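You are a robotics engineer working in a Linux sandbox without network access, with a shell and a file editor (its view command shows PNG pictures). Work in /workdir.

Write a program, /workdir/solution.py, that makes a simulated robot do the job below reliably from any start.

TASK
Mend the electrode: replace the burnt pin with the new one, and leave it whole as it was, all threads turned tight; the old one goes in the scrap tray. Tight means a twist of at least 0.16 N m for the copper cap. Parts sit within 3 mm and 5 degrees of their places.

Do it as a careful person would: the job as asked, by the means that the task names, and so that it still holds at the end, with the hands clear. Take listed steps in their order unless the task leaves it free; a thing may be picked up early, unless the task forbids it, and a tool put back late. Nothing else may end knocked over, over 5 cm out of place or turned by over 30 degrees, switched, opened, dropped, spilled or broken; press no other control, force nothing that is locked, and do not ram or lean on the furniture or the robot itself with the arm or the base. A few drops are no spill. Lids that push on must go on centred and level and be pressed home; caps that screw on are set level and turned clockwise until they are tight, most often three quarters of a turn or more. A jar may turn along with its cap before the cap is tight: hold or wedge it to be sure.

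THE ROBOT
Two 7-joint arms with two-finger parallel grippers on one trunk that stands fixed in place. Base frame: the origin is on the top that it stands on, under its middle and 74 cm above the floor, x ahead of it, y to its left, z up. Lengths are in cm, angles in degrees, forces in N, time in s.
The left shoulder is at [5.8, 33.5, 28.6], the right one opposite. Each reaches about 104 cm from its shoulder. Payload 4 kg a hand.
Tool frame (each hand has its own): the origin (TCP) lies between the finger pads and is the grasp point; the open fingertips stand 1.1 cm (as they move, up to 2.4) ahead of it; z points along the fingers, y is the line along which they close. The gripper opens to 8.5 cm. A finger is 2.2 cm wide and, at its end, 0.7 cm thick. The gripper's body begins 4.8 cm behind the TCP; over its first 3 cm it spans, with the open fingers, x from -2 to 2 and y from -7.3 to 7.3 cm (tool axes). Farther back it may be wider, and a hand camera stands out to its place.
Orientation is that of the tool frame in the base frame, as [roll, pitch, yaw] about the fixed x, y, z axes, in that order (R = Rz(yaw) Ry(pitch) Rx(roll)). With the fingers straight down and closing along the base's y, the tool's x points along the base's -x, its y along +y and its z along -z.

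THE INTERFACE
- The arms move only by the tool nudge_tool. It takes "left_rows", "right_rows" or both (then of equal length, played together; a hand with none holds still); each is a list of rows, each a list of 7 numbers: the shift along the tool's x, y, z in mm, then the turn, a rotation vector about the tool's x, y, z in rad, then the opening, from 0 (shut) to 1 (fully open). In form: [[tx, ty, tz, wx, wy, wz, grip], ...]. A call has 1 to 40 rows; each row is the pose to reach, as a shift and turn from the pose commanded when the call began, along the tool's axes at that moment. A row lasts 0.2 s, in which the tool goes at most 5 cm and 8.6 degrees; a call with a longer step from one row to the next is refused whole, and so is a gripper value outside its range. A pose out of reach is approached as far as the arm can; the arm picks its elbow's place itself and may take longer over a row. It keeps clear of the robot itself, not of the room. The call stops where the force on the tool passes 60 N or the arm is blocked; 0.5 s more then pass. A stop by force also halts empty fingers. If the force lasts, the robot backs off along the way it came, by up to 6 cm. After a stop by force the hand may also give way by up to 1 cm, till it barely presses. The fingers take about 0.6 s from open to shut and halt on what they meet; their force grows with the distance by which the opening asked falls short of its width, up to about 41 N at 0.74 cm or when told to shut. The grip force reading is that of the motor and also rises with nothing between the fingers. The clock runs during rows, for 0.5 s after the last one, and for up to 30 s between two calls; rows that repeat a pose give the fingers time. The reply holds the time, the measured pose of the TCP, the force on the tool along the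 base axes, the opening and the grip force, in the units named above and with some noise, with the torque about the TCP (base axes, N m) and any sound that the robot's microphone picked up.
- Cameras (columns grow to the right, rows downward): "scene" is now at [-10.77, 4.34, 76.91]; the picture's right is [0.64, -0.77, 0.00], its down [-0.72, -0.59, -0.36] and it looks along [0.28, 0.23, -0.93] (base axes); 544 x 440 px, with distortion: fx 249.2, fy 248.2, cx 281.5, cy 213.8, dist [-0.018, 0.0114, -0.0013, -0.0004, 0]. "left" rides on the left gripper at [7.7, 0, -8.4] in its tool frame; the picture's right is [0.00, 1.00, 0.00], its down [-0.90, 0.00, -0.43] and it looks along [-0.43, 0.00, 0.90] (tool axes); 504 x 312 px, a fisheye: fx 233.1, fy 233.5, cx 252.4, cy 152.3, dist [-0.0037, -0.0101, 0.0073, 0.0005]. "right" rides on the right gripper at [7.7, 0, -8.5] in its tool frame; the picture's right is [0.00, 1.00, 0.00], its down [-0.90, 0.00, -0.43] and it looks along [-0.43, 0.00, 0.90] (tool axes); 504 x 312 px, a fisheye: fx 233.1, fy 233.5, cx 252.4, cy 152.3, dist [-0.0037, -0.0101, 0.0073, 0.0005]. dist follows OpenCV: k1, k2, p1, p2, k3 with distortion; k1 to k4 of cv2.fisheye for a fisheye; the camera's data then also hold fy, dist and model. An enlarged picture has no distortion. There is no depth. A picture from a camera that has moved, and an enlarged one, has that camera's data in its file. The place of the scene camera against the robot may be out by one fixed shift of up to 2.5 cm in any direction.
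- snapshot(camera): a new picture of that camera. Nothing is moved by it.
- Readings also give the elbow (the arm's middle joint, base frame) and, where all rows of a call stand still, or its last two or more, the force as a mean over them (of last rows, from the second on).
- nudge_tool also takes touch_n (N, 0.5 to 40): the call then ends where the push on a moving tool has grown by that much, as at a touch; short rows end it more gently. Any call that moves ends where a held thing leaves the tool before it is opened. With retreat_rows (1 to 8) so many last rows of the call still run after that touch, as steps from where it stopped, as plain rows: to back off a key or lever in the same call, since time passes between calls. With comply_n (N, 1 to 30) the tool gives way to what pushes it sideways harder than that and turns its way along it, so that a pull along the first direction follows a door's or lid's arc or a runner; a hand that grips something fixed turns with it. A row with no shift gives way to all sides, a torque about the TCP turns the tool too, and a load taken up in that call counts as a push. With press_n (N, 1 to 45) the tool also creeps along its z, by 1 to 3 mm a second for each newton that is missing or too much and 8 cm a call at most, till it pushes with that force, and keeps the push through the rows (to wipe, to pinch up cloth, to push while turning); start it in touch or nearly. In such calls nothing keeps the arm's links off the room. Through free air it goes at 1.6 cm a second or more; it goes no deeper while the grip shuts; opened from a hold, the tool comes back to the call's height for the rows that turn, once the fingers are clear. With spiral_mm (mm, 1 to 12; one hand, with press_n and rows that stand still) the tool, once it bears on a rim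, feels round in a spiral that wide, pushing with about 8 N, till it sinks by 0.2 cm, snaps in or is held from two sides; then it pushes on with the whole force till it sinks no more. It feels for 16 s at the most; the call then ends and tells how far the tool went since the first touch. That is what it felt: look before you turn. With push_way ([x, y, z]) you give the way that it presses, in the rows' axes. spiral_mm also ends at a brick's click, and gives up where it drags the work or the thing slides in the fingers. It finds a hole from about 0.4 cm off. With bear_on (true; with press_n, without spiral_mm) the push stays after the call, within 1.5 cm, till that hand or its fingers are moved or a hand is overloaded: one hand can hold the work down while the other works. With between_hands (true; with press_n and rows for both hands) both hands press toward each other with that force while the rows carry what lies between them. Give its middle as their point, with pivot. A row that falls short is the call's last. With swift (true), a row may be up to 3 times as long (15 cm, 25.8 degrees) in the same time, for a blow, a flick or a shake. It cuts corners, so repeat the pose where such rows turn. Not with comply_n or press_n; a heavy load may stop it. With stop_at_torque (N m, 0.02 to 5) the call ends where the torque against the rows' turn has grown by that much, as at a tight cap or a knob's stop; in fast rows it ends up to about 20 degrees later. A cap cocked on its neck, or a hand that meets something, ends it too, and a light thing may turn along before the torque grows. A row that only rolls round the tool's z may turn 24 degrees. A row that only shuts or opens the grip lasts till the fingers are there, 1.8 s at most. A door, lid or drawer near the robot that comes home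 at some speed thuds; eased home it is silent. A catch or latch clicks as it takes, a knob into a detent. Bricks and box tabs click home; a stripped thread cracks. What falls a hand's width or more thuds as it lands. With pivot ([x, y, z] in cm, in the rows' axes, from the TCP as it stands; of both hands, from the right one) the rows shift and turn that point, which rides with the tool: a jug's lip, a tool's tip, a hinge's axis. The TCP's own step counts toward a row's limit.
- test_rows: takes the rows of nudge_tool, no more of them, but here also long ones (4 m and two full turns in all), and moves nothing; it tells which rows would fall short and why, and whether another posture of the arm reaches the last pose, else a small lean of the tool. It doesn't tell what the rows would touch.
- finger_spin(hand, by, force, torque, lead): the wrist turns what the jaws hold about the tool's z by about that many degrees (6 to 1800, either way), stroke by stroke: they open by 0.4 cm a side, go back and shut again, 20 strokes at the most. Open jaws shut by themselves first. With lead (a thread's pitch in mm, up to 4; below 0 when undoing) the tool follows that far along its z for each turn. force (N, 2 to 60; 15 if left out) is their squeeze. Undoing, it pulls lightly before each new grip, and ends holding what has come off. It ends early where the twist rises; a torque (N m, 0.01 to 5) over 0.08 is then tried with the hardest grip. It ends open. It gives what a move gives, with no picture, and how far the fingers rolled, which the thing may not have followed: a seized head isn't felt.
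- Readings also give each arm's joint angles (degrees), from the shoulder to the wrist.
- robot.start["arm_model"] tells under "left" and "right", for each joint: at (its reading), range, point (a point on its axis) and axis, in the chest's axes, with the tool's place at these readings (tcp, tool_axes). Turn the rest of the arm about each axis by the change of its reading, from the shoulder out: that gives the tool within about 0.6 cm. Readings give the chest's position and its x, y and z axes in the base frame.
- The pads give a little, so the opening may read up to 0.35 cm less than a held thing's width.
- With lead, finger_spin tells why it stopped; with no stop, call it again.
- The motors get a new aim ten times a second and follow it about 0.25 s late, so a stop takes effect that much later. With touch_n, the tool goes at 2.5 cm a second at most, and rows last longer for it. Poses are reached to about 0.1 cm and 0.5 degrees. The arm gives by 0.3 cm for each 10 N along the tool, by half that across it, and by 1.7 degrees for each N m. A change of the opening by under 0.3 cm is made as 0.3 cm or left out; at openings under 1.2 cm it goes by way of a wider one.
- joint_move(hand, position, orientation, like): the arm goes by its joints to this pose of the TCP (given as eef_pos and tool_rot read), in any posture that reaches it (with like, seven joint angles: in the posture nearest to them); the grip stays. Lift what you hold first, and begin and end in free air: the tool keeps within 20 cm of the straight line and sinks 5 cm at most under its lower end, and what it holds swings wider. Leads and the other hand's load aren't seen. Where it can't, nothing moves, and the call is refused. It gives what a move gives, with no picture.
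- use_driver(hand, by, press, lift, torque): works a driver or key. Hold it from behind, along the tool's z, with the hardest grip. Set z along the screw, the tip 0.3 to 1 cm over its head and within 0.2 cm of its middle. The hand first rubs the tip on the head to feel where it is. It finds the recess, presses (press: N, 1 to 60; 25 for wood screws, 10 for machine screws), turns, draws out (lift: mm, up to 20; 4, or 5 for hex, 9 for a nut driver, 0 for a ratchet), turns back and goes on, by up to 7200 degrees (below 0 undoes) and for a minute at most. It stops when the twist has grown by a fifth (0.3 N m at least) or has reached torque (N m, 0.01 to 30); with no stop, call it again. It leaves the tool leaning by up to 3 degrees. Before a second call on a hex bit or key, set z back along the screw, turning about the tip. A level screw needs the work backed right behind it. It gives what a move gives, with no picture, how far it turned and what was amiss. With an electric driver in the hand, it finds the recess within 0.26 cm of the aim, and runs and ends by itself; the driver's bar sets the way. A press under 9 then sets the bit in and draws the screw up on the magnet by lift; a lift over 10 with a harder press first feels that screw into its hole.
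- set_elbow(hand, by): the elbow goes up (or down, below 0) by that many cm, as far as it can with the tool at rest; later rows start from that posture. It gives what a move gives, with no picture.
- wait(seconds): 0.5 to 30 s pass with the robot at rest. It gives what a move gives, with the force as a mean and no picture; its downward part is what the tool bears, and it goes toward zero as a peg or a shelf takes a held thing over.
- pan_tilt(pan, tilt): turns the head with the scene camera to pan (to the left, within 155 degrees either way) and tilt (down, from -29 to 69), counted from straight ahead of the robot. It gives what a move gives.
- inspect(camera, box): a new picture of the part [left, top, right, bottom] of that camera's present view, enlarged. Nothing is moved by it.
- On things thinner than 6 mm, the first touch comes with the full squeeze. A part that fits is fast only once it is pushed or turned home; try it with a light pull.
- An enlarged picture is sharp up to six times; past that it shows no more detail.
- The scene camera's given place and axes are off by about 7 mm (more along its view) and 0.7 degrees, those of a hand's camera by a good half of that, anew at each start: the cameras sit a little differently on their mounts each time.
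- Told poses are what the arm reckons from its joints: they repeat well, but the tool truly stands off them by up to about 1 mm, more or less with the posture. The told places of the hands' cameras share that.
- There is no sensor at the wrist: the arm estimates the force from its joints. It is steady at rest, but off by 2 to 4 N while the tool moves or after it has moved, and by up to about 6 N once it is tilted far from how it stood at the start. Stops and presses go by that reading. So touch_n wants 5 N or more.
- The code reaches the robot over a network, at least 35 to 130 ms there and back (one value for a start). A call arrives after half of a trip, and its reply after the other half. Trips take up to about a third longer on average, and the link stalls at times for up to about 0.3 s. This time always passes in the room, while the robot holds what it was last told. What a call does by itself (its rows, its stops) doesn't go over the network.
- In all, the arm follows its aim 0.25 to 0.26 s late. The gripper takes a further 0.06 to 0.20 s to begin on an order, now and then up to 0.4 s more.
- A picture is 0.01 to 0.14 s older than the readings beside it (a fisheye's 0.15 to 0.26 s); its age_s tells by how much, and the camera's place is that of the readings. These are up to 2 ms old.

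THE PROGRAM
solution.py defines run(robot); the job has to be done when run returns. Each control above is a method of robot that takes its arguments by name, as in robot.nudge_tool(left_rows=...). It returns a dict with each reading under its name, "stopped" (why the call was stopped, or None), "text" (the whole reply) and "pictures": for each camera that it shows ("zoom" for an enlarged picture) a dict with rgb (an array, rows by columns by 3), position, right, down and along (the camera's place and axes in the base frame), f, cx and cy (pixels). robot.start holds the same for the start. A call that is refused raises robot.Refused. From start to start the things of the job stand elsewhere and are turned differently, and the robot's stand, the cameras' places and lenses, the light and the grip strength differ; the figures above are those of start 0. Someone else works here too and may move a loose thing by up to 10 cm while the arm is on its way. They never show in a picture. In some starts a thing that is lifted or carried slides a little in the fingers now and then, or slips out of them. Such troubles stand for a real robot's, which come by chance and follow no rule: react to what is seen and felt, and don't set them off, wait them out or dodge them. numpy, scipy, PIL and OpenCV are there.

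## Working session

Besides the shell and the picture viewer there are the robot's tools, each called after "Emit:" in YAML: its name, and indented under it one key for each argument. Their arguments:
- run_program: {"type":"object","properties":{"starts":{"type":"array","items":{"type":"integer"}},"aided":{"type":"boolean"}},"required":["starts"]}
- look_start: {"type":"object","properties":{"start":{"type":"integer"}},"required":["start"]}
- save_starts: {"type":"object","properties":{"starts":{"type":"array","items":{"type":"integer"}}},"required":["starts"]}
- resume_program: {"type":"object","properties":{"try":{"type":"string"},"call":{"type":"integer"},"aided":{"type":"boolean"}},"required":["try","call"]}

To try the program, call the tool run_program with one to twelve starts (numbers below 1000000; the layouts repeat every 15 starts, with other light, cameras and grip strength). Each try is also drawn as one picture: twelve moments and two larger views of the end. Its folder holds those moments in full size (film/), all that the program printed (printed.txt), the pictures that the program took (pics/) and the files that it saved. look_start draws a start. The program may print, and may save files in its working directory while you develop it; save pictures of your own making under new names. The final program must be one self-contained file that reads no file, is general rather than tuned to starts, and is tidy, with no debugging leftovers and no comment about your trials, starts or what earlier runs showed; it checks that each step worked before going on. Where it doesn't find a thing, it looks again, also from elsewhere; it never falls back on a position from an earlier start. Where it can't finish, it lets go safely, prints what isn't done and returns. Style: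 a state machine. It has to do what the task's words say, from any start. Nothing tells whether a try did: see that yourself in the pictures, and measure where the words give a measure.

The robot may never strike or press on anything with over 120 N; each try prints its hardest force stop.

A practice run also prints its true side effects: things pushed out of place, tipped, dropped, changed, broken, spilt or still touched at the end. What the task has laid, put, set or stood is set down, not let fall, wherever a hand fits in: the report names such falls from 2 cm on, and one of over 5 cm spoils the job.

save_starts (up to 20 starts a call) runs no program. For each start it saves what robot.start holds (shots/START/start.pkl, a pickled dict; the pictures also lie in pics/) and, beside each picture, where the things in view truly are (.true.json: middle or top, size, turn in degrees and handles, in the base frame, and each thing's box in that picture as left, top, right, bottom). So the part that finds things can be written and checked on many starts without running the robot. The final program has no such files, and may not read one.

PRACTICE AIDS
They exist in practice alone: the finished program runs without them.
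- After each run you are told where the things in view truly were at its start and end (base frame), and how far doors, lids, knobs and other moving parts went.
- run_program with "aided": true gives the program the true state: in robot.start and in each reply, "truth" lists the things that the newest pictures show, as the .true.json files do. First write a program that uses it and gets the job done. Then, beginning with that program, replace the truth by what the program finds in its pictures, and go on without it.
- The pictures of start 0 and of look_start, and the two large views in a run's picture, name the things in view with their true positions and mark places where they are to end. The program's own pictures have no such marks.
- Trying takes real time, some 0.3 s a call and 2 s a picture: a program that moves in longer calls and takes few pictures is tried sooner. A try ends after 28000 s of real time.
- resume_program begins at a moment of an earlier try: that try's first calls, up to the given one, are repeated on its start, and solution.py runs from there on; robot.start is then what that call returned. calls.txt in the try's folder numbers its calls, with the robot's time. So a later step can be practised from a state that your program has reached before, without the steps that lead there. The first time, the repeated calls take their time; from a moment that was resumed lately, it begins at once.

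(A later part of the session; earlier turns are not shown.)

```bash
cd /workdir/dev; cat src/c_bench.py src/d_arm.py
```

```text
# ---------------------------------------------------------------------------------------- bench

PLATE, PLATE_TOP = np.array([4.0, 6.0]), 2.2
TRAY, TRAY_FLOOR, TRAY_TOP = np.array([5.0, 6.5]), 0.4, 2.8
NECK_TOP, PIN_SEAT, CAP_SEAT, THREAD_START, PITCH = 7.97, 6.3, 6.7, 7.15, 0.15
GOOD_FIT = 0.5
ARM_BASES = {"left": np.array([5.8, 33.5, 0.0]), "right": np.array([5.8, -33.5, 0.0])}


class Block:
    """An upright obstacle: a rectangle of these half sides, grown by a radius, up to a height."""

    def __init__(self, pose, half, radius, top):
        self.local, self.half, self.radius, self.top = pose.inverse(), np.array(half), radius, top

    def beside(self, points):
        over = np.abs(self.local(points)[..., :2]) - self.half
        return np.linalg.norm(np.maximum(over, 0), axis=-1) + np.minimum(over.max(-1), 0) - self.radius

    def distance(self, points):
        return apart(self.beside(points), points[..., 2] - self.top)


def apart(beside, above):
    """The distance from an upright thing, given how far beside and above it a point is."""
    return (np.hypot(np.maximum(beside, 0), np.maximum(above, 0))
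            + np.minimum(np.maximum(beside, above), 0))


ROBOT_BLOCKS = [*(Block(Pose(base), (0, 0), 5.2, 36.0) for base in ARM_BASES.values()),
                Block(Pose(), (0, 0), 5.2, 7.0), Block(Pose(), (7.5, 3.0), 0.0, 12.0),
                Block(Pose([-2.0, 0.0, 0.0]), (0, 0), 3.0, 80.0),
                Block(Pose([-54.0, 0.0, 0.0]), (50, 99), 0.0, 30.0)]


class Part:
    """A loose part and what is known of its place.

    Each kind gives: width, between the jaws; heart and area, the middle (from its foot) and the
    size of its copper colour; hold_upright and hold_lying, how far from its foot the fingertips
    take it; seat, its foot's height in the electrode; symmetry, the turn after which it repeats.
    """

    def __init__(self, name):
        self.name, self.pose, self.lost_at = name, None, None

    def cloud(self):
        return self.pose(self.shape.cloud)

    def middle(self):
        return self.pose(UP * self.shape.length / 2)

    def block(self):
        pose = Pose(self.middle(), turn(UP * bearing(self.pose.axis)))
        reach = np.abs(pose.inverse()(self.cloud())[:, :2]).max(0)
        return Block(pose, reach - reach.min(), reach.min(), self.cloud()[:, 2].max())

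    def spread(self, pose):
        """How far such a resting pose may be off."""
        spin = 3.0 if self.shape.hexagon else 0.0
        if pose.p[2] > PIN_SEAT - 0.5:
            return [0.2, 0.2, 0.4, 2.0, 2.0, spin]
        if 5 < pose.tilt < 175:
            return [0.5, 0.5, 0.05, 2.0, 2.0, 5.0]
        return [0.5, 0.5, 0.0, 0.0, 0.0, spin]

    def stances(self):
        """The ways it can rest on a level top: each a list of turns, the likeliest way first."""
        spins = [turn(UP * yaw) for yaw in range(0, 60 if self.shape.hexagon else 1, 5)]
        ways = [spins, [turn(UP * yaw) @ turn([90.0, 0.0, 0.0]) for yaw in range(0, 360, 4)]]
        if self.shape.hexagon:
            ways.append([spin @ turn([180.0, 0.0, 0.0]) for spin in spins])
        return ways


class Cap(Part):
    shape, width, heart, area, seat, symmetry = CAP, 3.0, 1.75, 12.0, CAP_SEAT, 60
    hold_upright, hold_lying = 0.6, 1.9

    def looks_right(self, view, pose):
        return view.read(view.copper, pose(circle(1.3, 2.0, 24))).mean() > 0.5

    def in_fingers(self, view, start):
        """Its pose between the jaws, where it may have slid down or else have turned."""
        axes = turn(UP * azimuth_of(view.tool))
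        shifts = lattice(span(0.3, 0.05), [0.0], np.arange(-2.6, 0.4, 0.04)) @ axes.T
        pose, share = fit([view], CAP, [start], shifts, [0.2, 0.02, 0.5, 0.3, 0.4, 0.5], axes)
        if share < GOOD_FIT:
            turns = [turn(axes[:, 1] * by) @ start.rolled(spin).R
                     for spin in (0, 15, 30, 45) for by in range(-24, 25, 4)]
            starts = [Pose(start(UP * self.heart) - R @ (UP * self.heart), R) for R in turns]
            shifts = lattice(span(0.6, 0.08), [0.0], np.arange(-2.0, 0.4, 0.08)) @ axes.T
            loose, better = fit([view], CAP, starts, shifts, [0.2, 0.02, 0.5, 2.0, 2.0, 2.0], axes)
            if better > share + 0.15:
                pose, share = loose, better
        return pose if share > GOOD_FIT - 0.15 else start


class Pin(Part):
    shape, width, heart, area, seat, symmetry = PIN, 0.95, 1.35, 2.0, PIN_SEAT, 20
    hold_upright, hold_lying = 2.9, 3.8

    def __init__(self, name, white):
        super().__init__(name)
        self.white = white

    def looks_right(self, view, pose):
        """Whether the shaft is white, as a new pin's is, or black, as a burnt one's."""
        shaft = pose(np.vstack([circle(0.2, z, 6) for z in (4.4, 4.7, 5.0)]))
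        white = np.median(view.read(view.light, shaft)) > 0.4
        coloured = view.read(view.green | view.red | view.copper, shaft).mean() > 0.5
        return white == self.white and not (white and coloured)

    def in_fingers(self, view, start):
        """Its pose between upright jaws, from how far the collar's upper end has slid down."""
        heights, drops = np.r_[1.3:2.4:0.1, 2.8:3.9:0.1], np.arange(-2.4, 0.6, 0.04)
        front = unit(start.inverse()(view.camera.p) * [1, 1, 0])
        line = start(UP * heights[:, None] + front * np.interp(heights, PIN.z, PIN.radius)[:, None])
        copper = view.read(view.copper, line + UP * drops[:, None, None])
        scores = copper[:, heights < 2.6].mean(1) - copper[:, heights > 2.6].mean(1)
        drop = drops[scores > scores.max() - 0.05].mean()
        clear = scores.max() > 0.7 and abs(lean_of(view.tool)) < 20
        return start.shifted(UP * drop) if clear and drop < -0.35 else start


class Bench:
    """What stands on the bench, and where its bare green top has been seen."""

    STEP = 0.5
    CELLS = lattice(np.arange(-10, 50, STEP), np.arange(-55, 55, STEP), [0.0]).reshape(120, 220, 3)

    def __init__(self, parts):
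        self.parts = parts
        self.electrode = self.tray = None
        self.bare = np.zeros(self.CELLS.shape[:2], bool)
        self.clutter = np.zeros(self.bare.shape, np.float32)

    def observe(self, view):
        self.bare |= view.read(view.green, self.CELLS) > 0.9
        known = self.bare.copy()
        for pose, half in ((self.electrode, PLATE), (self.tray, TRAY)):
            if pose:
                known |= Block(pose, half, 1.5, 0.0).beside(self.CELLS) < 0
        self.clutter = self.STEP * cv2.distanceTransform(known.astype(np.uint8), cv2.DIST_L2, 5)

    def mark_taken(self, point):
        self.bare &= np.linalg.norm((self.CELLS - point)[..., :2], axis=2) > 2.5

    def blocks(self, but=None):
        blocks = [part.block() for part in self.parts if part.pose and part is not but]
        if self.electrode:
            blocks += [Block(self.electrode, PLATE, 0.0, PLATE_TOP),
                       Block(self.electrode, (0.0, 2.7), 0.6, 5.0),
                       Block(self.electrode, (0.0, 0.0), 1.7, CAP_SEAT),
                       Block(self.electrode, (0.0, 0.0), 1.1, NECK_TOP)]
            blocks += [Block(self.electrode @ Pose(bolt), (0.0, 0.0), 0.55, 2.7)
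                       for bolt in lattice([-2.75, 2.75], [-4.75, 4.75], [0.0])]
        if self.tray:
            for way in (*np.eye(3)[:2], *-np.eye(3)[:2]):
                wall = self.tray @ Pose(way * np.append(TRAY - 0.2, 0.0))
                blocks.append(Block(wall, (TRAY - 0.2) * (way[:2] == 0), 0.2, TRAY_TOP))
        return blocks

    def gaps(self, points, but=None):
        """The least distance of the points from each obstacle, the robot and unknown things."""
        cells = (points[:, 1::-1] - self.CELLS[0, 0, 1::-1]) / self.STEP
        unknown = apart(sample(self.clutter, cells) - 0.2, points[:, 2] - 2.0).min()
        return np.array([unknown, *(block.distance(points).min()
                                    for block in self.blocks(but) + ROBOT_BLOCKS)])

    def support(self, point):
        """The height of the top on which a thing at that point rests."""
        if Block(self.electrode, PLATE, 0.0, 0.0).beside(point) < 0:
            return PLATE_TOP
        return TRAY_FLOOR if self.in_tray(point) else 0.0

    def in_tray(self, points):
        return self.tray is not None and (Block(self.tray, TRAY, 0.0, 0.0).beside(points) < 0).all()

    def on_electrode(self, pose):
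        return np.linalg.norm((pose.p - self.electrode.p)[:2]) < 1.0 and pose.p[2] > PIN_SEAT - 0.5

    def spots(self, but):
        """Roomy places near the electrode, away from the robot and the bench's edge, with costs."""
        room = self.STEP * cv2.distanceTransform(self.bare.astype(np.uint8), cv2.DIST_L2, 5)
        for block in self.blocks(but):
            room = np.minimum(room, block.beside(self.CELLS))
        cost = 0.06 * np.linalg.norm(self.CELLS - self.electrode.p, axis=2) + np.maximum(6.0 - room, 0)
        for centre, keep in ((ARM_BASES["left"], 27.0), (ARM_BASES["right"], 27.0), (0.0, 17.0)):
            cost += 0.3 * np.maximum(keep - np.linalg.norm(self.CELLS - centre, axis=2), 0)
        edge = self.STEP * cv2.distanceTransform((self.clutter < 4.0).astype(np.uint8), cv2.DIST_L2, 5)
        cost += 0.2 * np.maximum(14.0 - edge, 0)
        cost[room < 2.5] = np.inf
        for _ in range(10):
            best = np.unravel_index(np.argmin(cost), cost.shape)
            if np.isfinite(cost[best]):
                yield self.CELLS[best], cost[best]
            cost[np.linalg.norm(self.CELLS - self.CELLS[best], axis=2) < 4.0] = np.inf

    def electrode_shadow(self, view):
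        nipples = box_points(np.array([[-0.7, -3.4, 3.6], [0.7, 3.4, 5.0]]), 2.0)
        return view.shadow([self.electrode(BODY.cloud * [1.1, 1.1, 1.0]), self.electrode(nipples)])


def frame_points(half, height):
    """Points round a rectangle of these half sides."""
    points = lattice(np.linspace(-1, 1, 7), np.linspace(-1, 1, 9), [1.0])
    return points[np.abs(points[:, :2]).max(1) == 1] * [*half, height]


def match_rectangle(view, image, inside, outside, centres):
    """The pose that best puts the inside points on the image's high values, the rest on low."""
    best = None
    for yaw in range(-90, 90, 3):
        R = turn(UP * yaw)
        scores = (view.read(image, centres[:, None] + inside @ R.T).mean(1)
                  - 0.5 * view.read(image, centres[:, None] + outside @ R.T).mean(1))
        if best is None or scores.max() > best[0]:
            best = scores.max(), Pose(centres[np.argmax(scores)], R)
    return best[1]


def plate_pose(view, centre):
    """The electrode's pose at that centre, turned as its plate is."""
    return match_rectangle(view, ~view.green, frame_points(PLATE - 0.4, PLATE_TOP),
                           frame_points(PLATE + 0.8, 1.0), centre[None] * [1, 1, 0])


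TRAY_POINTS = np.vstack([frame_points(TRAY - 0.4, TRAY_TOP), frame_points(TRAY - 0.8, TRAY_FLOOR)])


def tray_evidence(view):
    """For each pixel: 1 if it is red, -1 if it is not, 0 if the hand hides it."""
    return np.where(view.red, 1.0, -1.0) * ~view.hand_shadow()


def tray_shares(view, pose):
    """The shares of a tray at that pose that show red, and that show another colour."""
    seen = view.read(tray_evidence(view), pose(TRAY_POINTS))
    return (seen > 0).mean(), (seen < 0).mean()


def tray_pose(view):
    """The scrap tray's pose, if nearly all of it shows in the view."""
    image = tray_evidence(view)
    for ray, area in view.blobs(image > 0, TRAY_TOP):
        if area < 50:
            continue
        pose = Pose(view.along(ray, 1.5) * [1, 1, 0])
        for half, step in ((4.0, 0.8), (0.8, 0.2)):
            centres = pose.p + lattice(span(half, step), span(half, step), [0.0])
            pose = match_rectangle(view, image, TRAY_POINTS, frame_points(TRAY + 0.9, 1.5), centres)
        if tray_shares(view, pose)[0] > 0.8:
            return pose
    return None


# ------------------------------------------------------------------------------------------ arm

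FULL_OPEN = 8.5


class Setback(Exception):
    """A step did not work out, so that things must be looked at anew."""


def mismatch(a, b):
    """How far apart two tool poses put the TCP and the things near it."""
    points = [[0.0, 0.0, 0.0], [0.0, 0.0, 5.0], [4.0, 0.0, 0.0]]
    return np.linalg.norm(a(points) - b(points), axis=1).max()


def told_place(picture):
    axes = np.array([picture[way] for way in ("right", "down", "along")]).T
    return Pose(picture["position"], turn(turn_of(axes)))


class Arm:
    """One arm with its gripper and camera.

    aim is the pose last commanded; load is the loose part held, and grasp its pose in the tool.
    """

    def __init__(self, robot, name):
        self.robot, self.name, self.base = robot, name, ARM_BASES[name]
        self.side = 1 if name == "right" else -1
        self.reply = robot.start
        self.aim, self.opening = self.tool, FULL_OPEN
        self.load = self.grasp = None
        self.lens = robot.start["pictures"][name]
        self.mount = self.told_mount = self.tool.inverse() @ told_place(self.lens)
        self.calibrated = False

    @property
    def tool(self):
        turned = Rotation.from_euler("xyz", self.reply[self.name + "_tool_rot"], degrees=True)
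        return Pose(self.reply[self.name + "_eef_pos"], turned.as_matrix())

    @property
    def width(self):
        return float(self.reply[self.name + "_grip_width"])

    def twist(self, pose):
        """About how far the wrist is wound up at that pose."""
        return wrap(azimuth_of(pose) - bearing(pose.p - self.base))

    def path(self, start, goal, step=4.0, sweep=8.0):
        """Poses from start to goal that turn the hand the way that its wrist can go."""
        spin = (bearing(goal.p - self.base) + self.twist(goal)
                - bearing(start.p - self.base) - self.twist(start))
        swing = turn_of(turn(-spin * UP) @ goal.R @ start.R.T)
        count = max(np.linalg.norm(goal.p - start.p) / step, (abs(spin) + np.linalg.norm(swing)) / sweep)
        return [Pose(start.p + share * (goal.p - start.p),
                     turn(share * spin * UP) @ turn(share * swing) @ start.R)
                for share in np.linspace(0.0, 1.0, int(count) + 2)[1:]]

    def rows(self, poses):
        steps = [self.aim.inverse() @ pose for pose in poses]
        return {self.name + "_rows": [[*(10 * step.p).tolist(), *np.radians(turn_of(step.R)).tolist(),
                                       float(self.opening / FULL_OPEN)] for step in steps]}

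    def reaches(self, poses):
        """Whether the arm can go through these poses, one after the other."""
        chain = [self.aim]
        for pose in poses:
            chain += self.path(chain[-1], pose, 15.0, 45.0)
        try:
            return "every row is in reach" in self.robot.test_rows(**self.rows(chain[1:]))["text"]
        except self.robot.Refused:
            return False

    def play(self, poses, **options):
        """Goes through the poses in one call; False if it was stopped on the way."""
        start = self.aim
        self.reply = self.robot.nudge_tool(**self.rows(poses), **options)
        self.aim = poses[-1]
        if "on the row's line" in self.reply["text"]:
            way = unit(self.aim.p - start.p)
            self.aim = Pose(start.p + way * (way @ (self.tool.p - start.p)), start.R)
        elif self.reply["stopped"] or "press_n" in options:
            self.aim = self.tool
        self.feel_load()
        return not self.reply["stopped"]

    def feel_load(self):
        if self.load and self.width < 0.5 * self.load.width:
            part, self.load = self.load, None
            part.pose, part.lost_at = None, (self.tool @ self.grasp).p
            self.reply = self.robot.wait(seconds=3.0)
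            raise Setback(f"the {part.name} slipped out of the fingers")

    def move(self, goal, step=4.0):
        """Goes to the goal through free air.  A small miss is partly made up for in later moves."""
        for _ in range(3):
            poses = self.path(self.aim, goal, step) + [goal, goal]
            for first in range(0, len(poses), 20):
                if not self.play(poses[first:first + 20]):
                    raise Setback(f"the {self.name} arm was stopped: {self.reply['stopped']}")
            if mismatch(self.tool, goal) < 0.22:
                miss = goal.inverse() @ self.tool
                self.aim = goal @ Pose(0.4 * miss.p, turn(0.4 * turn_of(miss.R)))
                return
            self.aim = self.tool
        if mismatch(self.tool, goal) > 0.5:
            raise Setback(f"the {self.name} arm fell short of its aim")

    def lower(self, goal, force, slack):
        """Goes down to the goal, or to a firm touch; False if that is over slack above it."""
        for _ in range(4):
            before = self.tool.p[2]
            step = max(0.2, (self.aim.p[2] - goal.p[2]) / 30)
            self.play(self.path(self.aim, goal, step), touch_n=force)
            if self.tool.p[2] - goal.p[2] < slack:
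                return True
            if before - self.tool.p[2] < 0.15:
                break
        return False

    def roll(self, angle, step=20.0, **options):
        """Turns the hand about its own axis, clockwise from above; False if it was stopped."""
        shares = np.linspace(0.0, 1.0, int(np.ceil(abs(angle) / step)) + 1)[1:]
        return self.play([self.aim.rolled(angle * share) for share in shares], **options)

    def grip(self, opening):
        self.opening = min(opening, FULL_OPEN)
        self.play([self.aim] * 3)

    def swing_to(self, place, azimuth):
        """Goes by the joints to a place high over the bench, with the elbow up."""
        goal = Pose(place, tool_axes(azimuth))
        like = [self.side * bearing(goal.p - self.base), 20, 0, 90, 0, 70, self.side * self.twist(goal)]
        turned = Rotation.from_matrix(goal.R).as_euler("xyz", degrees=True)
        try:
            self.reply = self.robot.joint_move(hand=self.name, position=goal.p.tolist(),
                                               orientation=turned.tolist(), like=[float(v) for v in like])
            self.aim = self.tool
        except self.robot.Refused:
            self.move(goal)

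    def park(self):
        if self.aim.p[2] < 24.0:
            self.move(self.aim.at_height(24.0))
        self.swing_to([30.0, -62.0 * self.side, 34.0], -40.0 * self.side)

    def view(self, picture):
        return View(picture, told_place(picture) @ self.told_mount.inverse(), self.mount, self.width)

    def snapshot(self):
        return self.view(self.robot.snapshot(camera=self.name)["pictures"][self.name])

    def zoom(self, point, half):
        """An enlarged view of what lies within half cm of the point; None if it is out of sight."""
        wide = View(self.lens, self.tool, self.mount, self.width)
        centre, reach = wide.project(point), max(36.0, half / wide.pixel_size(point))
        if not wide.frames(centre, 15):
            return None
        box = np.clip([centre - reach, centre + reach], 0, wide.size).round().astype(int)
        return self.view(self.robot.inspect(camera=self.name, box=box.ravel().tolist())["pictures"]["zoom"])

    def calibrate(self):
        """Finds how the camera truly sits on the hand, from the edges of the open fingers."""
        self.grip(FULL_OPEN)
        for _ in range(4):
            pictures = [self.zoom(self.tool([0.5, side * 4.5, -0.7]), 2.7).picture for side in (1, -1)]
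            views = [View(picture, Pose(), self.mount, FULL_OPEN) for picture in pictures]
            shifts = lattice(span(1.2, 0.06), span(1.2, 0.06), span(1.5, 0.15)) @ self.mount.R.T
            spread = [0.5, 0.5, 0.5, 0.4, 0.4, 0.4]
            pads, _ = fit(views, OPEN_PADS, [Pose()], shifts, spread, blur=3.0)
            pads, share = refine(views, OPEN_PADS, pads, spread)
            if share > 0.75:
                self.mount, self.calibrated = pads.inverse() @ self.mount, True
                return
            self.move(self.aim.rolled(-25.0 * self.side))
        raise Setback(f"the {self.name} camera does not show its fingers clearly")
```

```bash
cd /workdir/dev; head -420 src/e_job.py
```

```text
# ------------------------------------------------------------------------- looking and handling

# One way to do a step.  make() gives the tool's pose from what is known by then; the hand comes
# down to it from rise cm higher; then: further poses that must be free and within reach.
Option = namedtuple("Option", "cost make rise then", defaults=(0.0, ()))

LOOK_HEIGHT = 18.0


def pads_at(R, point, width, contact):
    """The tool pose with that tool point over the point, and the pads' lowest corner as low."""
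    lowest = fingertip(width) * R[2, 2] - 1.1 * abs(R[2, 0])
    return Pose([*(point - R @ contact)[:2], point[2] - lowest], R)


def slant_of(grasp):
    """How far a held part's axis is from pointing back along the fingers."""
    return np.degrees(np.arctan2(grasp.axis[0], -grasp.axis[2]))


class Handler:
    """Finds, picks up and puts down the loose parts, with one arm at a time."""

    def __init__(self, robot):
        self.arms = [Arm(robot, "right"), Arm(robot, "left")]
        self.arm = None
        self.cap, self.burnt, self.new = Cap("copper cap"), Pin("burnt pin", False), Pin("new pin", True)
        self.bench = Bench([self.cap, self.burnt, self.new])

    def use(self, arm):
        """Parks the other arm and brings this one over the bench."""
        if arm is not self.arm:
            for idle in [self.arm] if self.arm else [other for other in self.arms if other is not arm]:
                idle.park()
            self.arm = arm
            arm.swing_to([26.0, 0.0, 28.0], 0.0)
        if not arm.calibrated:
            arm.calibrate()

    # Planning

    def routes(self, goal):
        """Waypoints to the goal: up, across at the lowest height that is clear, and down.

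        If the hand leans, there is a second way, on which it goes across upright.
        """
        arm = self.arm
        points = hand_points(arm.width)
        if arm.load:
            points = np.vstack([points, arm.grasp(arm.load.shape.cloud)])
        leans = max(abs(lean_of(arm.aim)), abs(lean_of(goal))) > 20
        for upright in (False, True) if leans else (False,):
            for z in np.arange(goal.p[2], 32.0, 1.5):
                way = [arm.aim.at_height(max(z, arm.aim.p[2])), goal.at_height(z)]
                if upright:
                    way[1:1] = [Pose(pose.p, tool_axes(azimuth_of(pose))) for pose in way]
                poses = way[:1] + [pose for leg in zip(way, way[1:]) for pose in arm.path(*leg, 2.0, 12.0)]
                gaps = self.bench.gaps(np.vstack([pose(points) for pose in poses]))
                if gaps[:-len(ROBOT_BLOCKS)].min() > 1.2 and gaps.min() > 0.0:
                    yield way + [goal]
                    break

    def strain(self, pose, points, but):
        """A cost for how near the hand comes to things and how awkward the pose is for the arm."""
        twist, placed = abs(self.arm.twist(pose)), pose(points)
        if twist > 150 or placed[:, 2].min() < 0.1:
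            return np.inf
        gaps = self.bench.gaps(placed, but)
        if gaps.min() < 0.1:
            return np.inf
        wrist = np.linalg.norm((pose(-28.0 * UP) - self.arm.base)[:2])
        return ((np.maximum(1.5 - gaps, 0.0) ** 2).sum() + 0.6 * (twist / 150) ** 2
                + 0.2 * max(25.0 - wrist, 0.0) + 0.5 * max(10.0 - pose(self.arm.mount.p)[2], 0.0))

    def go_best(self, options, opening, but=None):
        """Takes the hand to the start of the best option that it can do; None if there is none."""
        arm, points = self.arm, hand_points(opening)
        options = list(options)
        poses = [option.make() for option in options]
        costs = np.array([option.cost + abs(arm.twist(pose) - arm.twist(arm.aim)) / 600
                          + max(self.strain(each, points, but) for each in (pose, *option.then))
                          for option, pose in zip(options, poses)] + [np.inf])
        marks = np.array([pose([[0.0, 0.0, -28.0], [9.0, 0.0, -9.0]]) for pose in poses])
        for _ in range(30):
            best = int(np.argmin(costs))
            if costs[best] == np.inf:
                break
            option, pose = options[best], poses[best]
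            for way in self.routes(pose.shifted(UP * option.rise)):
                if arm.reaches([*way, pose, *option.then]):
                    for waypoint in way:
                        if mismatch(arm.aim, waypoint) > 0.15:
                            arm.move(waypoint, 2.5)
                    return option
            costs[best] = np.inf
            costs[:-1] += np.linalg.norm(marks - marks[best], axis=2).max(1) < 6.0
        return None

    def hover(self, place, azimuth=None, height=LOOK_HEIGHT):
        """Brings the camera over a place, on the side of that azimuth if it can; False if not."""
        azimuth = azimuth_of(self.arm.aim) if azimuth is None else azimuth
        inward = unit((np.array([22.0, 0.0, 0.0]) - place) * [1, 1, 0])
        poses = [(Pose(place + inward * back, tool_axes(azimuth + by)).at_height(height),
                  abs(by) / 60 + back / 4) for back in (0, 5, 10) for by in range(-180, 180, 30)]
        options = [Option(cost, lambda pose=pose: pose) for pose, cost in poses]
        return self.go_best(options, self.arm.width) is not None

    def lookouts(self, place):
        """Goes round a place and then all round the electrode, and yields a view at each stop."""
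        centre, azimuth = self.bench.electrode.p, azimuth_of(self.arm.aim)
        stops = [(place, azimuth + by, LOOK_HEIGHT) for by in (0, 110, -110)]
        stops += [(centre + 13.0 * heading(way), by, 24.0)
                  for by in (0, 90 * self.arm.side) for way in (90, -90, 180, 0)]
        for stop in stops:
            if self.hover(*stop):
                yield self.glance()

    # Looking

    def glance(self):
        """A wide view, from which the map of the bench and the tray's place are kept up."""
        view, bench = self.arm.snapshot(), self.bench
        if bench.tray is None or tray_shares(view, bench.tray)[1] > 0.12:
            bench.tray = tray_pose(view) or bench.tray
        bench.observe(view)
        return view

    def hiding(self, part):
        others = [(other.shape, other.pose) for other in self.bench.parts
                  if other.pose and other is not part]
        return others + [(BODY, self.bench.electrode)]

    def copper_blobs(self, view, part):
        """Rays to the copper patches that no known thing accounts for, the likeliest first."""
        others = [other.cloud() for other in self.bench.parts if other.pose and other is not part]
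        mask = view.copper & ~view.hand_shadow() & ~view.shadow(others) & ~self.bench.electrode_shadow(view)
        ranked = []
        for ray, area in view.blobs(mask, part.heart):
            point, ratio = view.along(ray, part.heart), abs(np.log(area / part.area))
            away = np.linalg.norm(point - self.bench.electrode.p)
            if point[0] > -4.0 and away < 40.0 and ratio < 2.3:
                ranked.append((ratio + away / 20, ray))
        return [ray for _, ray in sorted(ranked, key=lambda item: item[0])]

    def identify(self, part, view, ray):
        """Whether the part rests, one way or another, where that ray of the view comes down."""
        close = self.arm.zoom(view.along(ray, part.heart + 0.5), 5.5)
        if close is None:
            return False
        tops = {self.bench.support(view.along(ray, z)) for z in (1.0, PLATE_TOP + 1.0)}
        shifts = lattice(span(0.9, 0.06), span(0.9, 0.06), [0.0])
        best, best_share = None, GOOD_FIT
        for turns in part.stances():
            for top in tops:
                heart = turns[0] @ (UP * part.heart)
                centre = view.along(ray, top + heart[2] - (part.shape.cloud @ turns[0].T)[:, 2].min())
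                starts = [Pose(centre - R @ (UP * part.heart), R) for R in turns]
                pose, share = fit([close], part.shape, starts, shifts, part.spread(starts[0]),
                                  hiding=self.hiding(part), blur=2.5)
                if share > best_share and part.looks_right(close, pose):
                    best, best_share = pose, share
            if best_share > GOOD_FIT + 0.15:
                break
        part.pose = best or part.pose
        return best is not None

    def recheck(self, part):
        """Whether the part is still about where it was; its pose is then made exact."""
        close = self.arm.zoom(part.middle(), 3.6)
        if close is None:
            return False
        shifts = lattice(span(0.5, 0.04), span(0.5, 0.04), [0.0])
        pose, share = fit([close], part.shape, [part.pose], shifts, part.spread(part.pose),
                          hiding=self.hiding(part))
        if share > GOOD_FIT - 0.1:
            part.pose = pose
        return share > GOOD_FIT - 0.1

    def see_on_electrode(self, part):
        """Whether the part sits on the electrode, seated or not; its pose is then made exact."""
        seat = self.bench.electrode.p + UP * part.seat
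        close = self.arm.zoom(seat + UP * 2.5, 3.8)
        if close is None:
            return False
        starts = [Pose(seat, R) for R in part.stances()[0]]
        shifts = lattice(span(0.18, 0.06), span(0.18, 0.06), np.arange(-0.12, 2.2, 0.06))
        pose, share = fit([close], part.shape, starts, shifts, part.spread(starts[0]),
                          hiding=self.hiding(part))
        if share > GOOD_FIT and part.looks_right(close, pose):
            part.pose = pose
            return True
        return False

    def spot(self, part, view):
        """Whether the part can be made out from where the hand is now."""
        place = part.pose.p if part.pose else part.lost_at
        if place is not None and np.linalg.norm((place - self.bench.electrode.p)[:2]) < 3.0:
            if self.see_on_electrode(part):
                return True
        elif part.pose and self.recheck(part):
            return True
        part.pose, part.lost_at = None, place
        return any(self.identify(part, view, ray) for ray in self.copper_blobs(view, part)[:3])

    def find(self, part):
        place = part.pose.p if part.pose else part.lost_at
        views = self.lookouts(self.bench.electrode.p if place is None else place)
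        if not any(self.spot(part, view) for view in views):
            raise Setback(f"the {part.name} is nowhere to be seen")

    def find_tray(self):
        place = (self.bench.tray or self.bench.electrode).p
        for view in self.lookouts(place):
            pose = tray_pose(view)
            if pose:
                self.bench.tray = pose
                return view
        raise Setback("the scrap tray is nowhere to be seen")

    def see_grasp(self):
        """Measures how the load sits in the fingers now, as it may have slid."""
        arm = self.arm
        close = arm.zoom((arm.tool @ arm.grasp)(UP * arm.load.shape.length / 2), 3.4)
        arm.grasp = close.tool.inverse() @ arm.load.in_fingers(close, close.tool @ arm.grasp)

    # Picking up

    def grip_pose(self, part, azimuth, lean):
        """The tool pose for a grip; the azimuth counts from the part's own direction, if any."""
        pose, tip = part.pose, fingertip(part.width)
        if 30 < pose.tilt < 150:
            R = tool_axes(bearing(pose.axis) + azimuth, lean)
            point = pose(UP * part.hold_lying) - UP * 0.8 * part.shape.radius.max()
            return pads_at(R, point, part.width, [-np.clip(R[2, 0] / 0.3, -1, 1) * 1.1, 0.0, tip])
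        R = tool_axes(azimuth + (bearing(pose.R[:, 0]) if part is self.cap else 0.0), lean)
        point = pose(UP * (part.hold_upright if pose.tilt < 90 else 2.3))
        return pads_at(R, point, part.width, [0.0, 0.0, tip - 1.0])

    def grips(self, part):
        """The ways to take the part.  A fallen one is taken aslant, so that it can be stood up."""
        if not 30 < part.pose.tilt < 150:
            leans = ({55: 0.0, -35: 0.3, 0: 6.0} if part.pose.tilt > 90
                     else {0: 0.0, 15: 1.2, -15: 1.2, 30: 2.5, -30: 2.5})
            ways = [(cost, azimuth, lean) for lean, cost in leans.items()
                    for azimuth in range(0, 360, part.symmetry)]
        elif part is self.burnt:
            ways = [(abs(lean) / 50, azimuth, lean) for azimuth in (0, 180) for lean in (-25, 0, 25, 50)]
        else:
            ways = [(0.0, 180, 55), (0.3, 180, 45), (0.3, 0, -35), (0.6, 0, -45)]
            ways += [(6.0 + abs(lean) / 50, azimuth, lean) for azimuth in (0, 180) for lean in (-20, 0, 20)]
        rise = part.cloud()[:, 2].max() + 1.5 - part.pose.p[2] - (0 if part.pose.tilt > 30 else part.hold_upright)
        for cost, azimuth, lean in ways:
            make = partial(self.grip_pose, part, azimuth, lean)
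            pose = make()
            sight = segment(pose(self.arm.mount.p), part.middle(), 15)[0]
            blind = BODY.holds(self.bench.electrode.inverse()(sight), -1.0).any()
            yield Option(cost + 1.5 * (blind and not self.bench.on_electrode(part.pose)),
                         make, max(rise, 3.0) + 1.0, [pose.shifted(UP * 9.0)])

    def hold(self, part):
        """Takes note that the shut fingers hold the part, centred and squared between them."""
        arm = self.arm
        grasp = arm.tool.inverse() @ part.pose
        spin = 30.0 if arm.width > part.width + 0.25 else 0.0
        R = turn([0.0, -slant_of(grasp), 0.0]) @ np.diag([1.0, -1.0, -1.0]) @ turn(UP * spin)
        arm.load, arm.grasp, part.pose = part, Pose(grasp.p * [1, 0, 1], R), None

    def pick_up(self, part):
        """Takes the part from where it was just seen; False if this arm can't get at it."""
        arm, opening = self.arm, part.width + 1.7
        arm.grip(opening)
        option = self.go_best(self.grips(part), opening, part)
        if option is None:
            return False
        on_electrode = self.bench.on_electrode(part.pose)
        if not on_electrode and not self.recheck(part):
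            raise Setback(f"the {part.name} is no longer where it was")
        arm.move(option.make().shifted(UP * (option.rise - 1.0)), 1.5)
        if not arm.lower(option.make(), 8.0, 0.25):
            raise Setback(f"the hand met something on its way down to the {part.name}")
        if not on_electrode and not self.recheck(part):
            raise Setback(f"the {part.name} is no longer where it was")
        if mismatch(arm.tool, option.make()) > 0.12:
            arm.move(option.make(), 0.3)
        arm.grip(0.0)
        if not part.width - 0.25 < arm.width < 2 * part.shape.radius.max() + 0.6:
            raise Setback(f"the fingers missed the {part.name}")
        self.hold(part)
        self.lift(NECK_TOP if on_electrode and part is not self.cap else 11.9 if on_electrode else 2.0)
        return True

    def lift(self, top):
        """Draws the load slowly straight up till it is well above that height."""
        arm = self.arm
        lowest = (arm.aim @ arm.grasp)(arm.load.shape.cloud)[:, 2].min()
        arm.move(arm.aim.shifted(UP * max(top + 1.6 - lowest, 1.0)), 0.7)
        self.see_grasp()

    # Putting down

    def put_pose(self, point, azimuth, tilt):
        """The tool pose that rests the load at the point, tilted toward the azimuth."""
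        shape = self.arm.load.shape
        R = tool_axes(azimuth, slant_of(self.arm.grasp) - tilt)
        load = Pose(R=R) @ self.arm.grasp
        middle = load.p + heading(azimuth) * np.sin(np.radians(tilt)) * shape.length / 2
        return Pose([*(point - middle)[:2], point[2] - load(shape.cloud)[:, 2].min()], R)

    def puts(self, point, tilts, rise, cost=0.0, azimuths=range(0, 360, 20)):
        """The ways to put the load at the point; tilts gives each allowed tilt its cost."""
        for tilt, more in tilts.items():
            lean = abs(wrap(slant_of(self.arm.grasp) - tilt))
            for azimuth in azimuths if lean < 58 else ():
                yield Option(cost + more + lean / 60, partial(self.put_pose, point, azimuth, tilt), rise)

    def carry(self, options):
        """Brings the load over its place and returns the option taken."""
        option = self.go_best(options, self.arm.width + 1.5)
        if option is None:
            raise Setback(f"there is no way to put the {self.arm.load.name} down")
        self.see_grasp()
        return option

    def touch_down(self, option, near, force):
        """Lines the load up near its place and lowers it; False if it stays well above that."""
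        arm, goal = self.arm, option.make()
        arm.move(goal.shifted(UP * near), 1.0)
        slack = 0.45 if arm.load is self.cap else 0.8
        if arm.lower(goal.shifted(UP * -0.2), force, slack):
            return True
        self.see_grasp()
        return arm.tool.p[2] - option.make().p[2] < slack - 0.2

    def let_go(self):
        """Opens the fingers and draws the hand up out of the way."""
        arm = self.arm
        if arm.load:
            arm.load.pose, arm.load = arm.tool @ arm.grasp, None
        arm.grip(arm.width + 1.5)
        arm.move(arm.aim.shifted(UP * 5.0), 1.0)

    def set_down(self):
        """Puts the load on a free spot: standing if it can, else so that it can be taken aslant."""
        part, options = self.arm.load, []
        for spot, cost in self.bench.spots(part):
            options += self.puts(spot, {0: 0.0}, 4.5, cost)
            for option in self.puts(spot, {90: 10.0, -90: 10.0, 180: 20.0}, 4.5, cost):
                options += [self.with_next_grip(option, part), option._replace(cost=option.cost + 20.0)]
        if not self.touch_down(self.carry(options), 1.2, 6.0):
            self.bench.mark_taken((self.arm.tool @ self.arm.grasp).p)
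            raise Setback(f"the {part.name} met something above the bench")
        self.let_go()
        if part.pose.tilt < 30:
            part.pose = Pose(part.pose.p * [1, 1, 0], turn(UP * bearing(part.pose.R[:, 0])))
        else:
            part.pose, part.lost_at = None, part.middle()

    def with_next_grip(self, option, part):
        """The option, on the terms that the part can be taken aslant from where it lays it."""
        part.pose = option.make() @ self.arm.grasp
        grip, part.pose = self.grip_pose(part, 180, 55), None
        return option._replace(then=[grip.shifted(UP * 0.3)])


# ---------------------------------------------------------------------------- the state machine

class Job(Handler):
    """Each state is a method that does one step and returns the name of the next state.

    A state that meets a setback is followed by the one that AFTER_SETBACK names, if the hand is
    empty, or else by itself; the states that take a part all begin by looking where it is.
    """

    AFTER_SETBACK = {"stow_cap": "unscrew", "scrap": "take_burnt", "insert": "take_new",
                     "put_cap": "take_cap", "tighten": "take_cap"}
    MAX_VISITS = 12

    def __init__(self, robot):
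        super().__init__(robot)
        self.worker = self.cap_yaw = None
        self.scrapped = self.seated = self.tight = self.balked = False

    def survey(self):
        self.use(self.arms[0])
        for y, azimuth in ((8, 0), (-10, 0), (22, 0), (8, 70), (-8, 70)):
            if self.hover(np.array([21.0, y, 0.0]), azimuth, 26.0) and self.spot_electrode(self.glance()):
                break
        else:
            raise Setback("the electrode is nowhere to be seen")
        if self.bench.tray is None:
            self.find_tray()
        self.worker = max(self.arms, key=lambda arm: min(
            np.linalg.norm(self.bench.electrode.p - arm.base) - 5.0,
            np.linalg.norm(self.bench.tray.p - arm.base)))
        return "measure"

    def spot_electrode(self, view):
        blobs = view.blobs(view.copper & ~view.hand_shadow(), 7.0)
        for ray, area in sorted(blobs, key=lambda blob: abs(np.log(blob[1] / 18.0)))[:3]:
            point = view.along(ray, 7.0)
            close = self.arm.zoom(point, 6.0) if area > 6.0 and point[0] > 3.0 else None
            if close:
                shifts = lattice(span(2.5, 0.06), span(2.5, 0.06), [0.0])
                pose, share = fit([close], WHOLE, [Pose(point * [1, 1, 0])], shifts, [0.5, 0.5, 0, 0, 0, 0])
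                if share > GOOD_FIT:
                    self.place_electrode(plate_pose(view, pose.p))
                    return True
        return False

    def place_electrode(self, pose):
        self.bench.electrode = pose
        self.cap.pose, self.burnt.pose = pose.shifted(UP * CAP_SEAT), pose.shifted(UP * PIN_SEAT)

    def measure(self):
        """Fixes the electrode's axis from three sides, and makes sure that the new pin is there."""
        self.use(self.worker)
        electrode, places = self.bench.electrode, []
        middle = bearing(electrode.p - self.arm.base)
```

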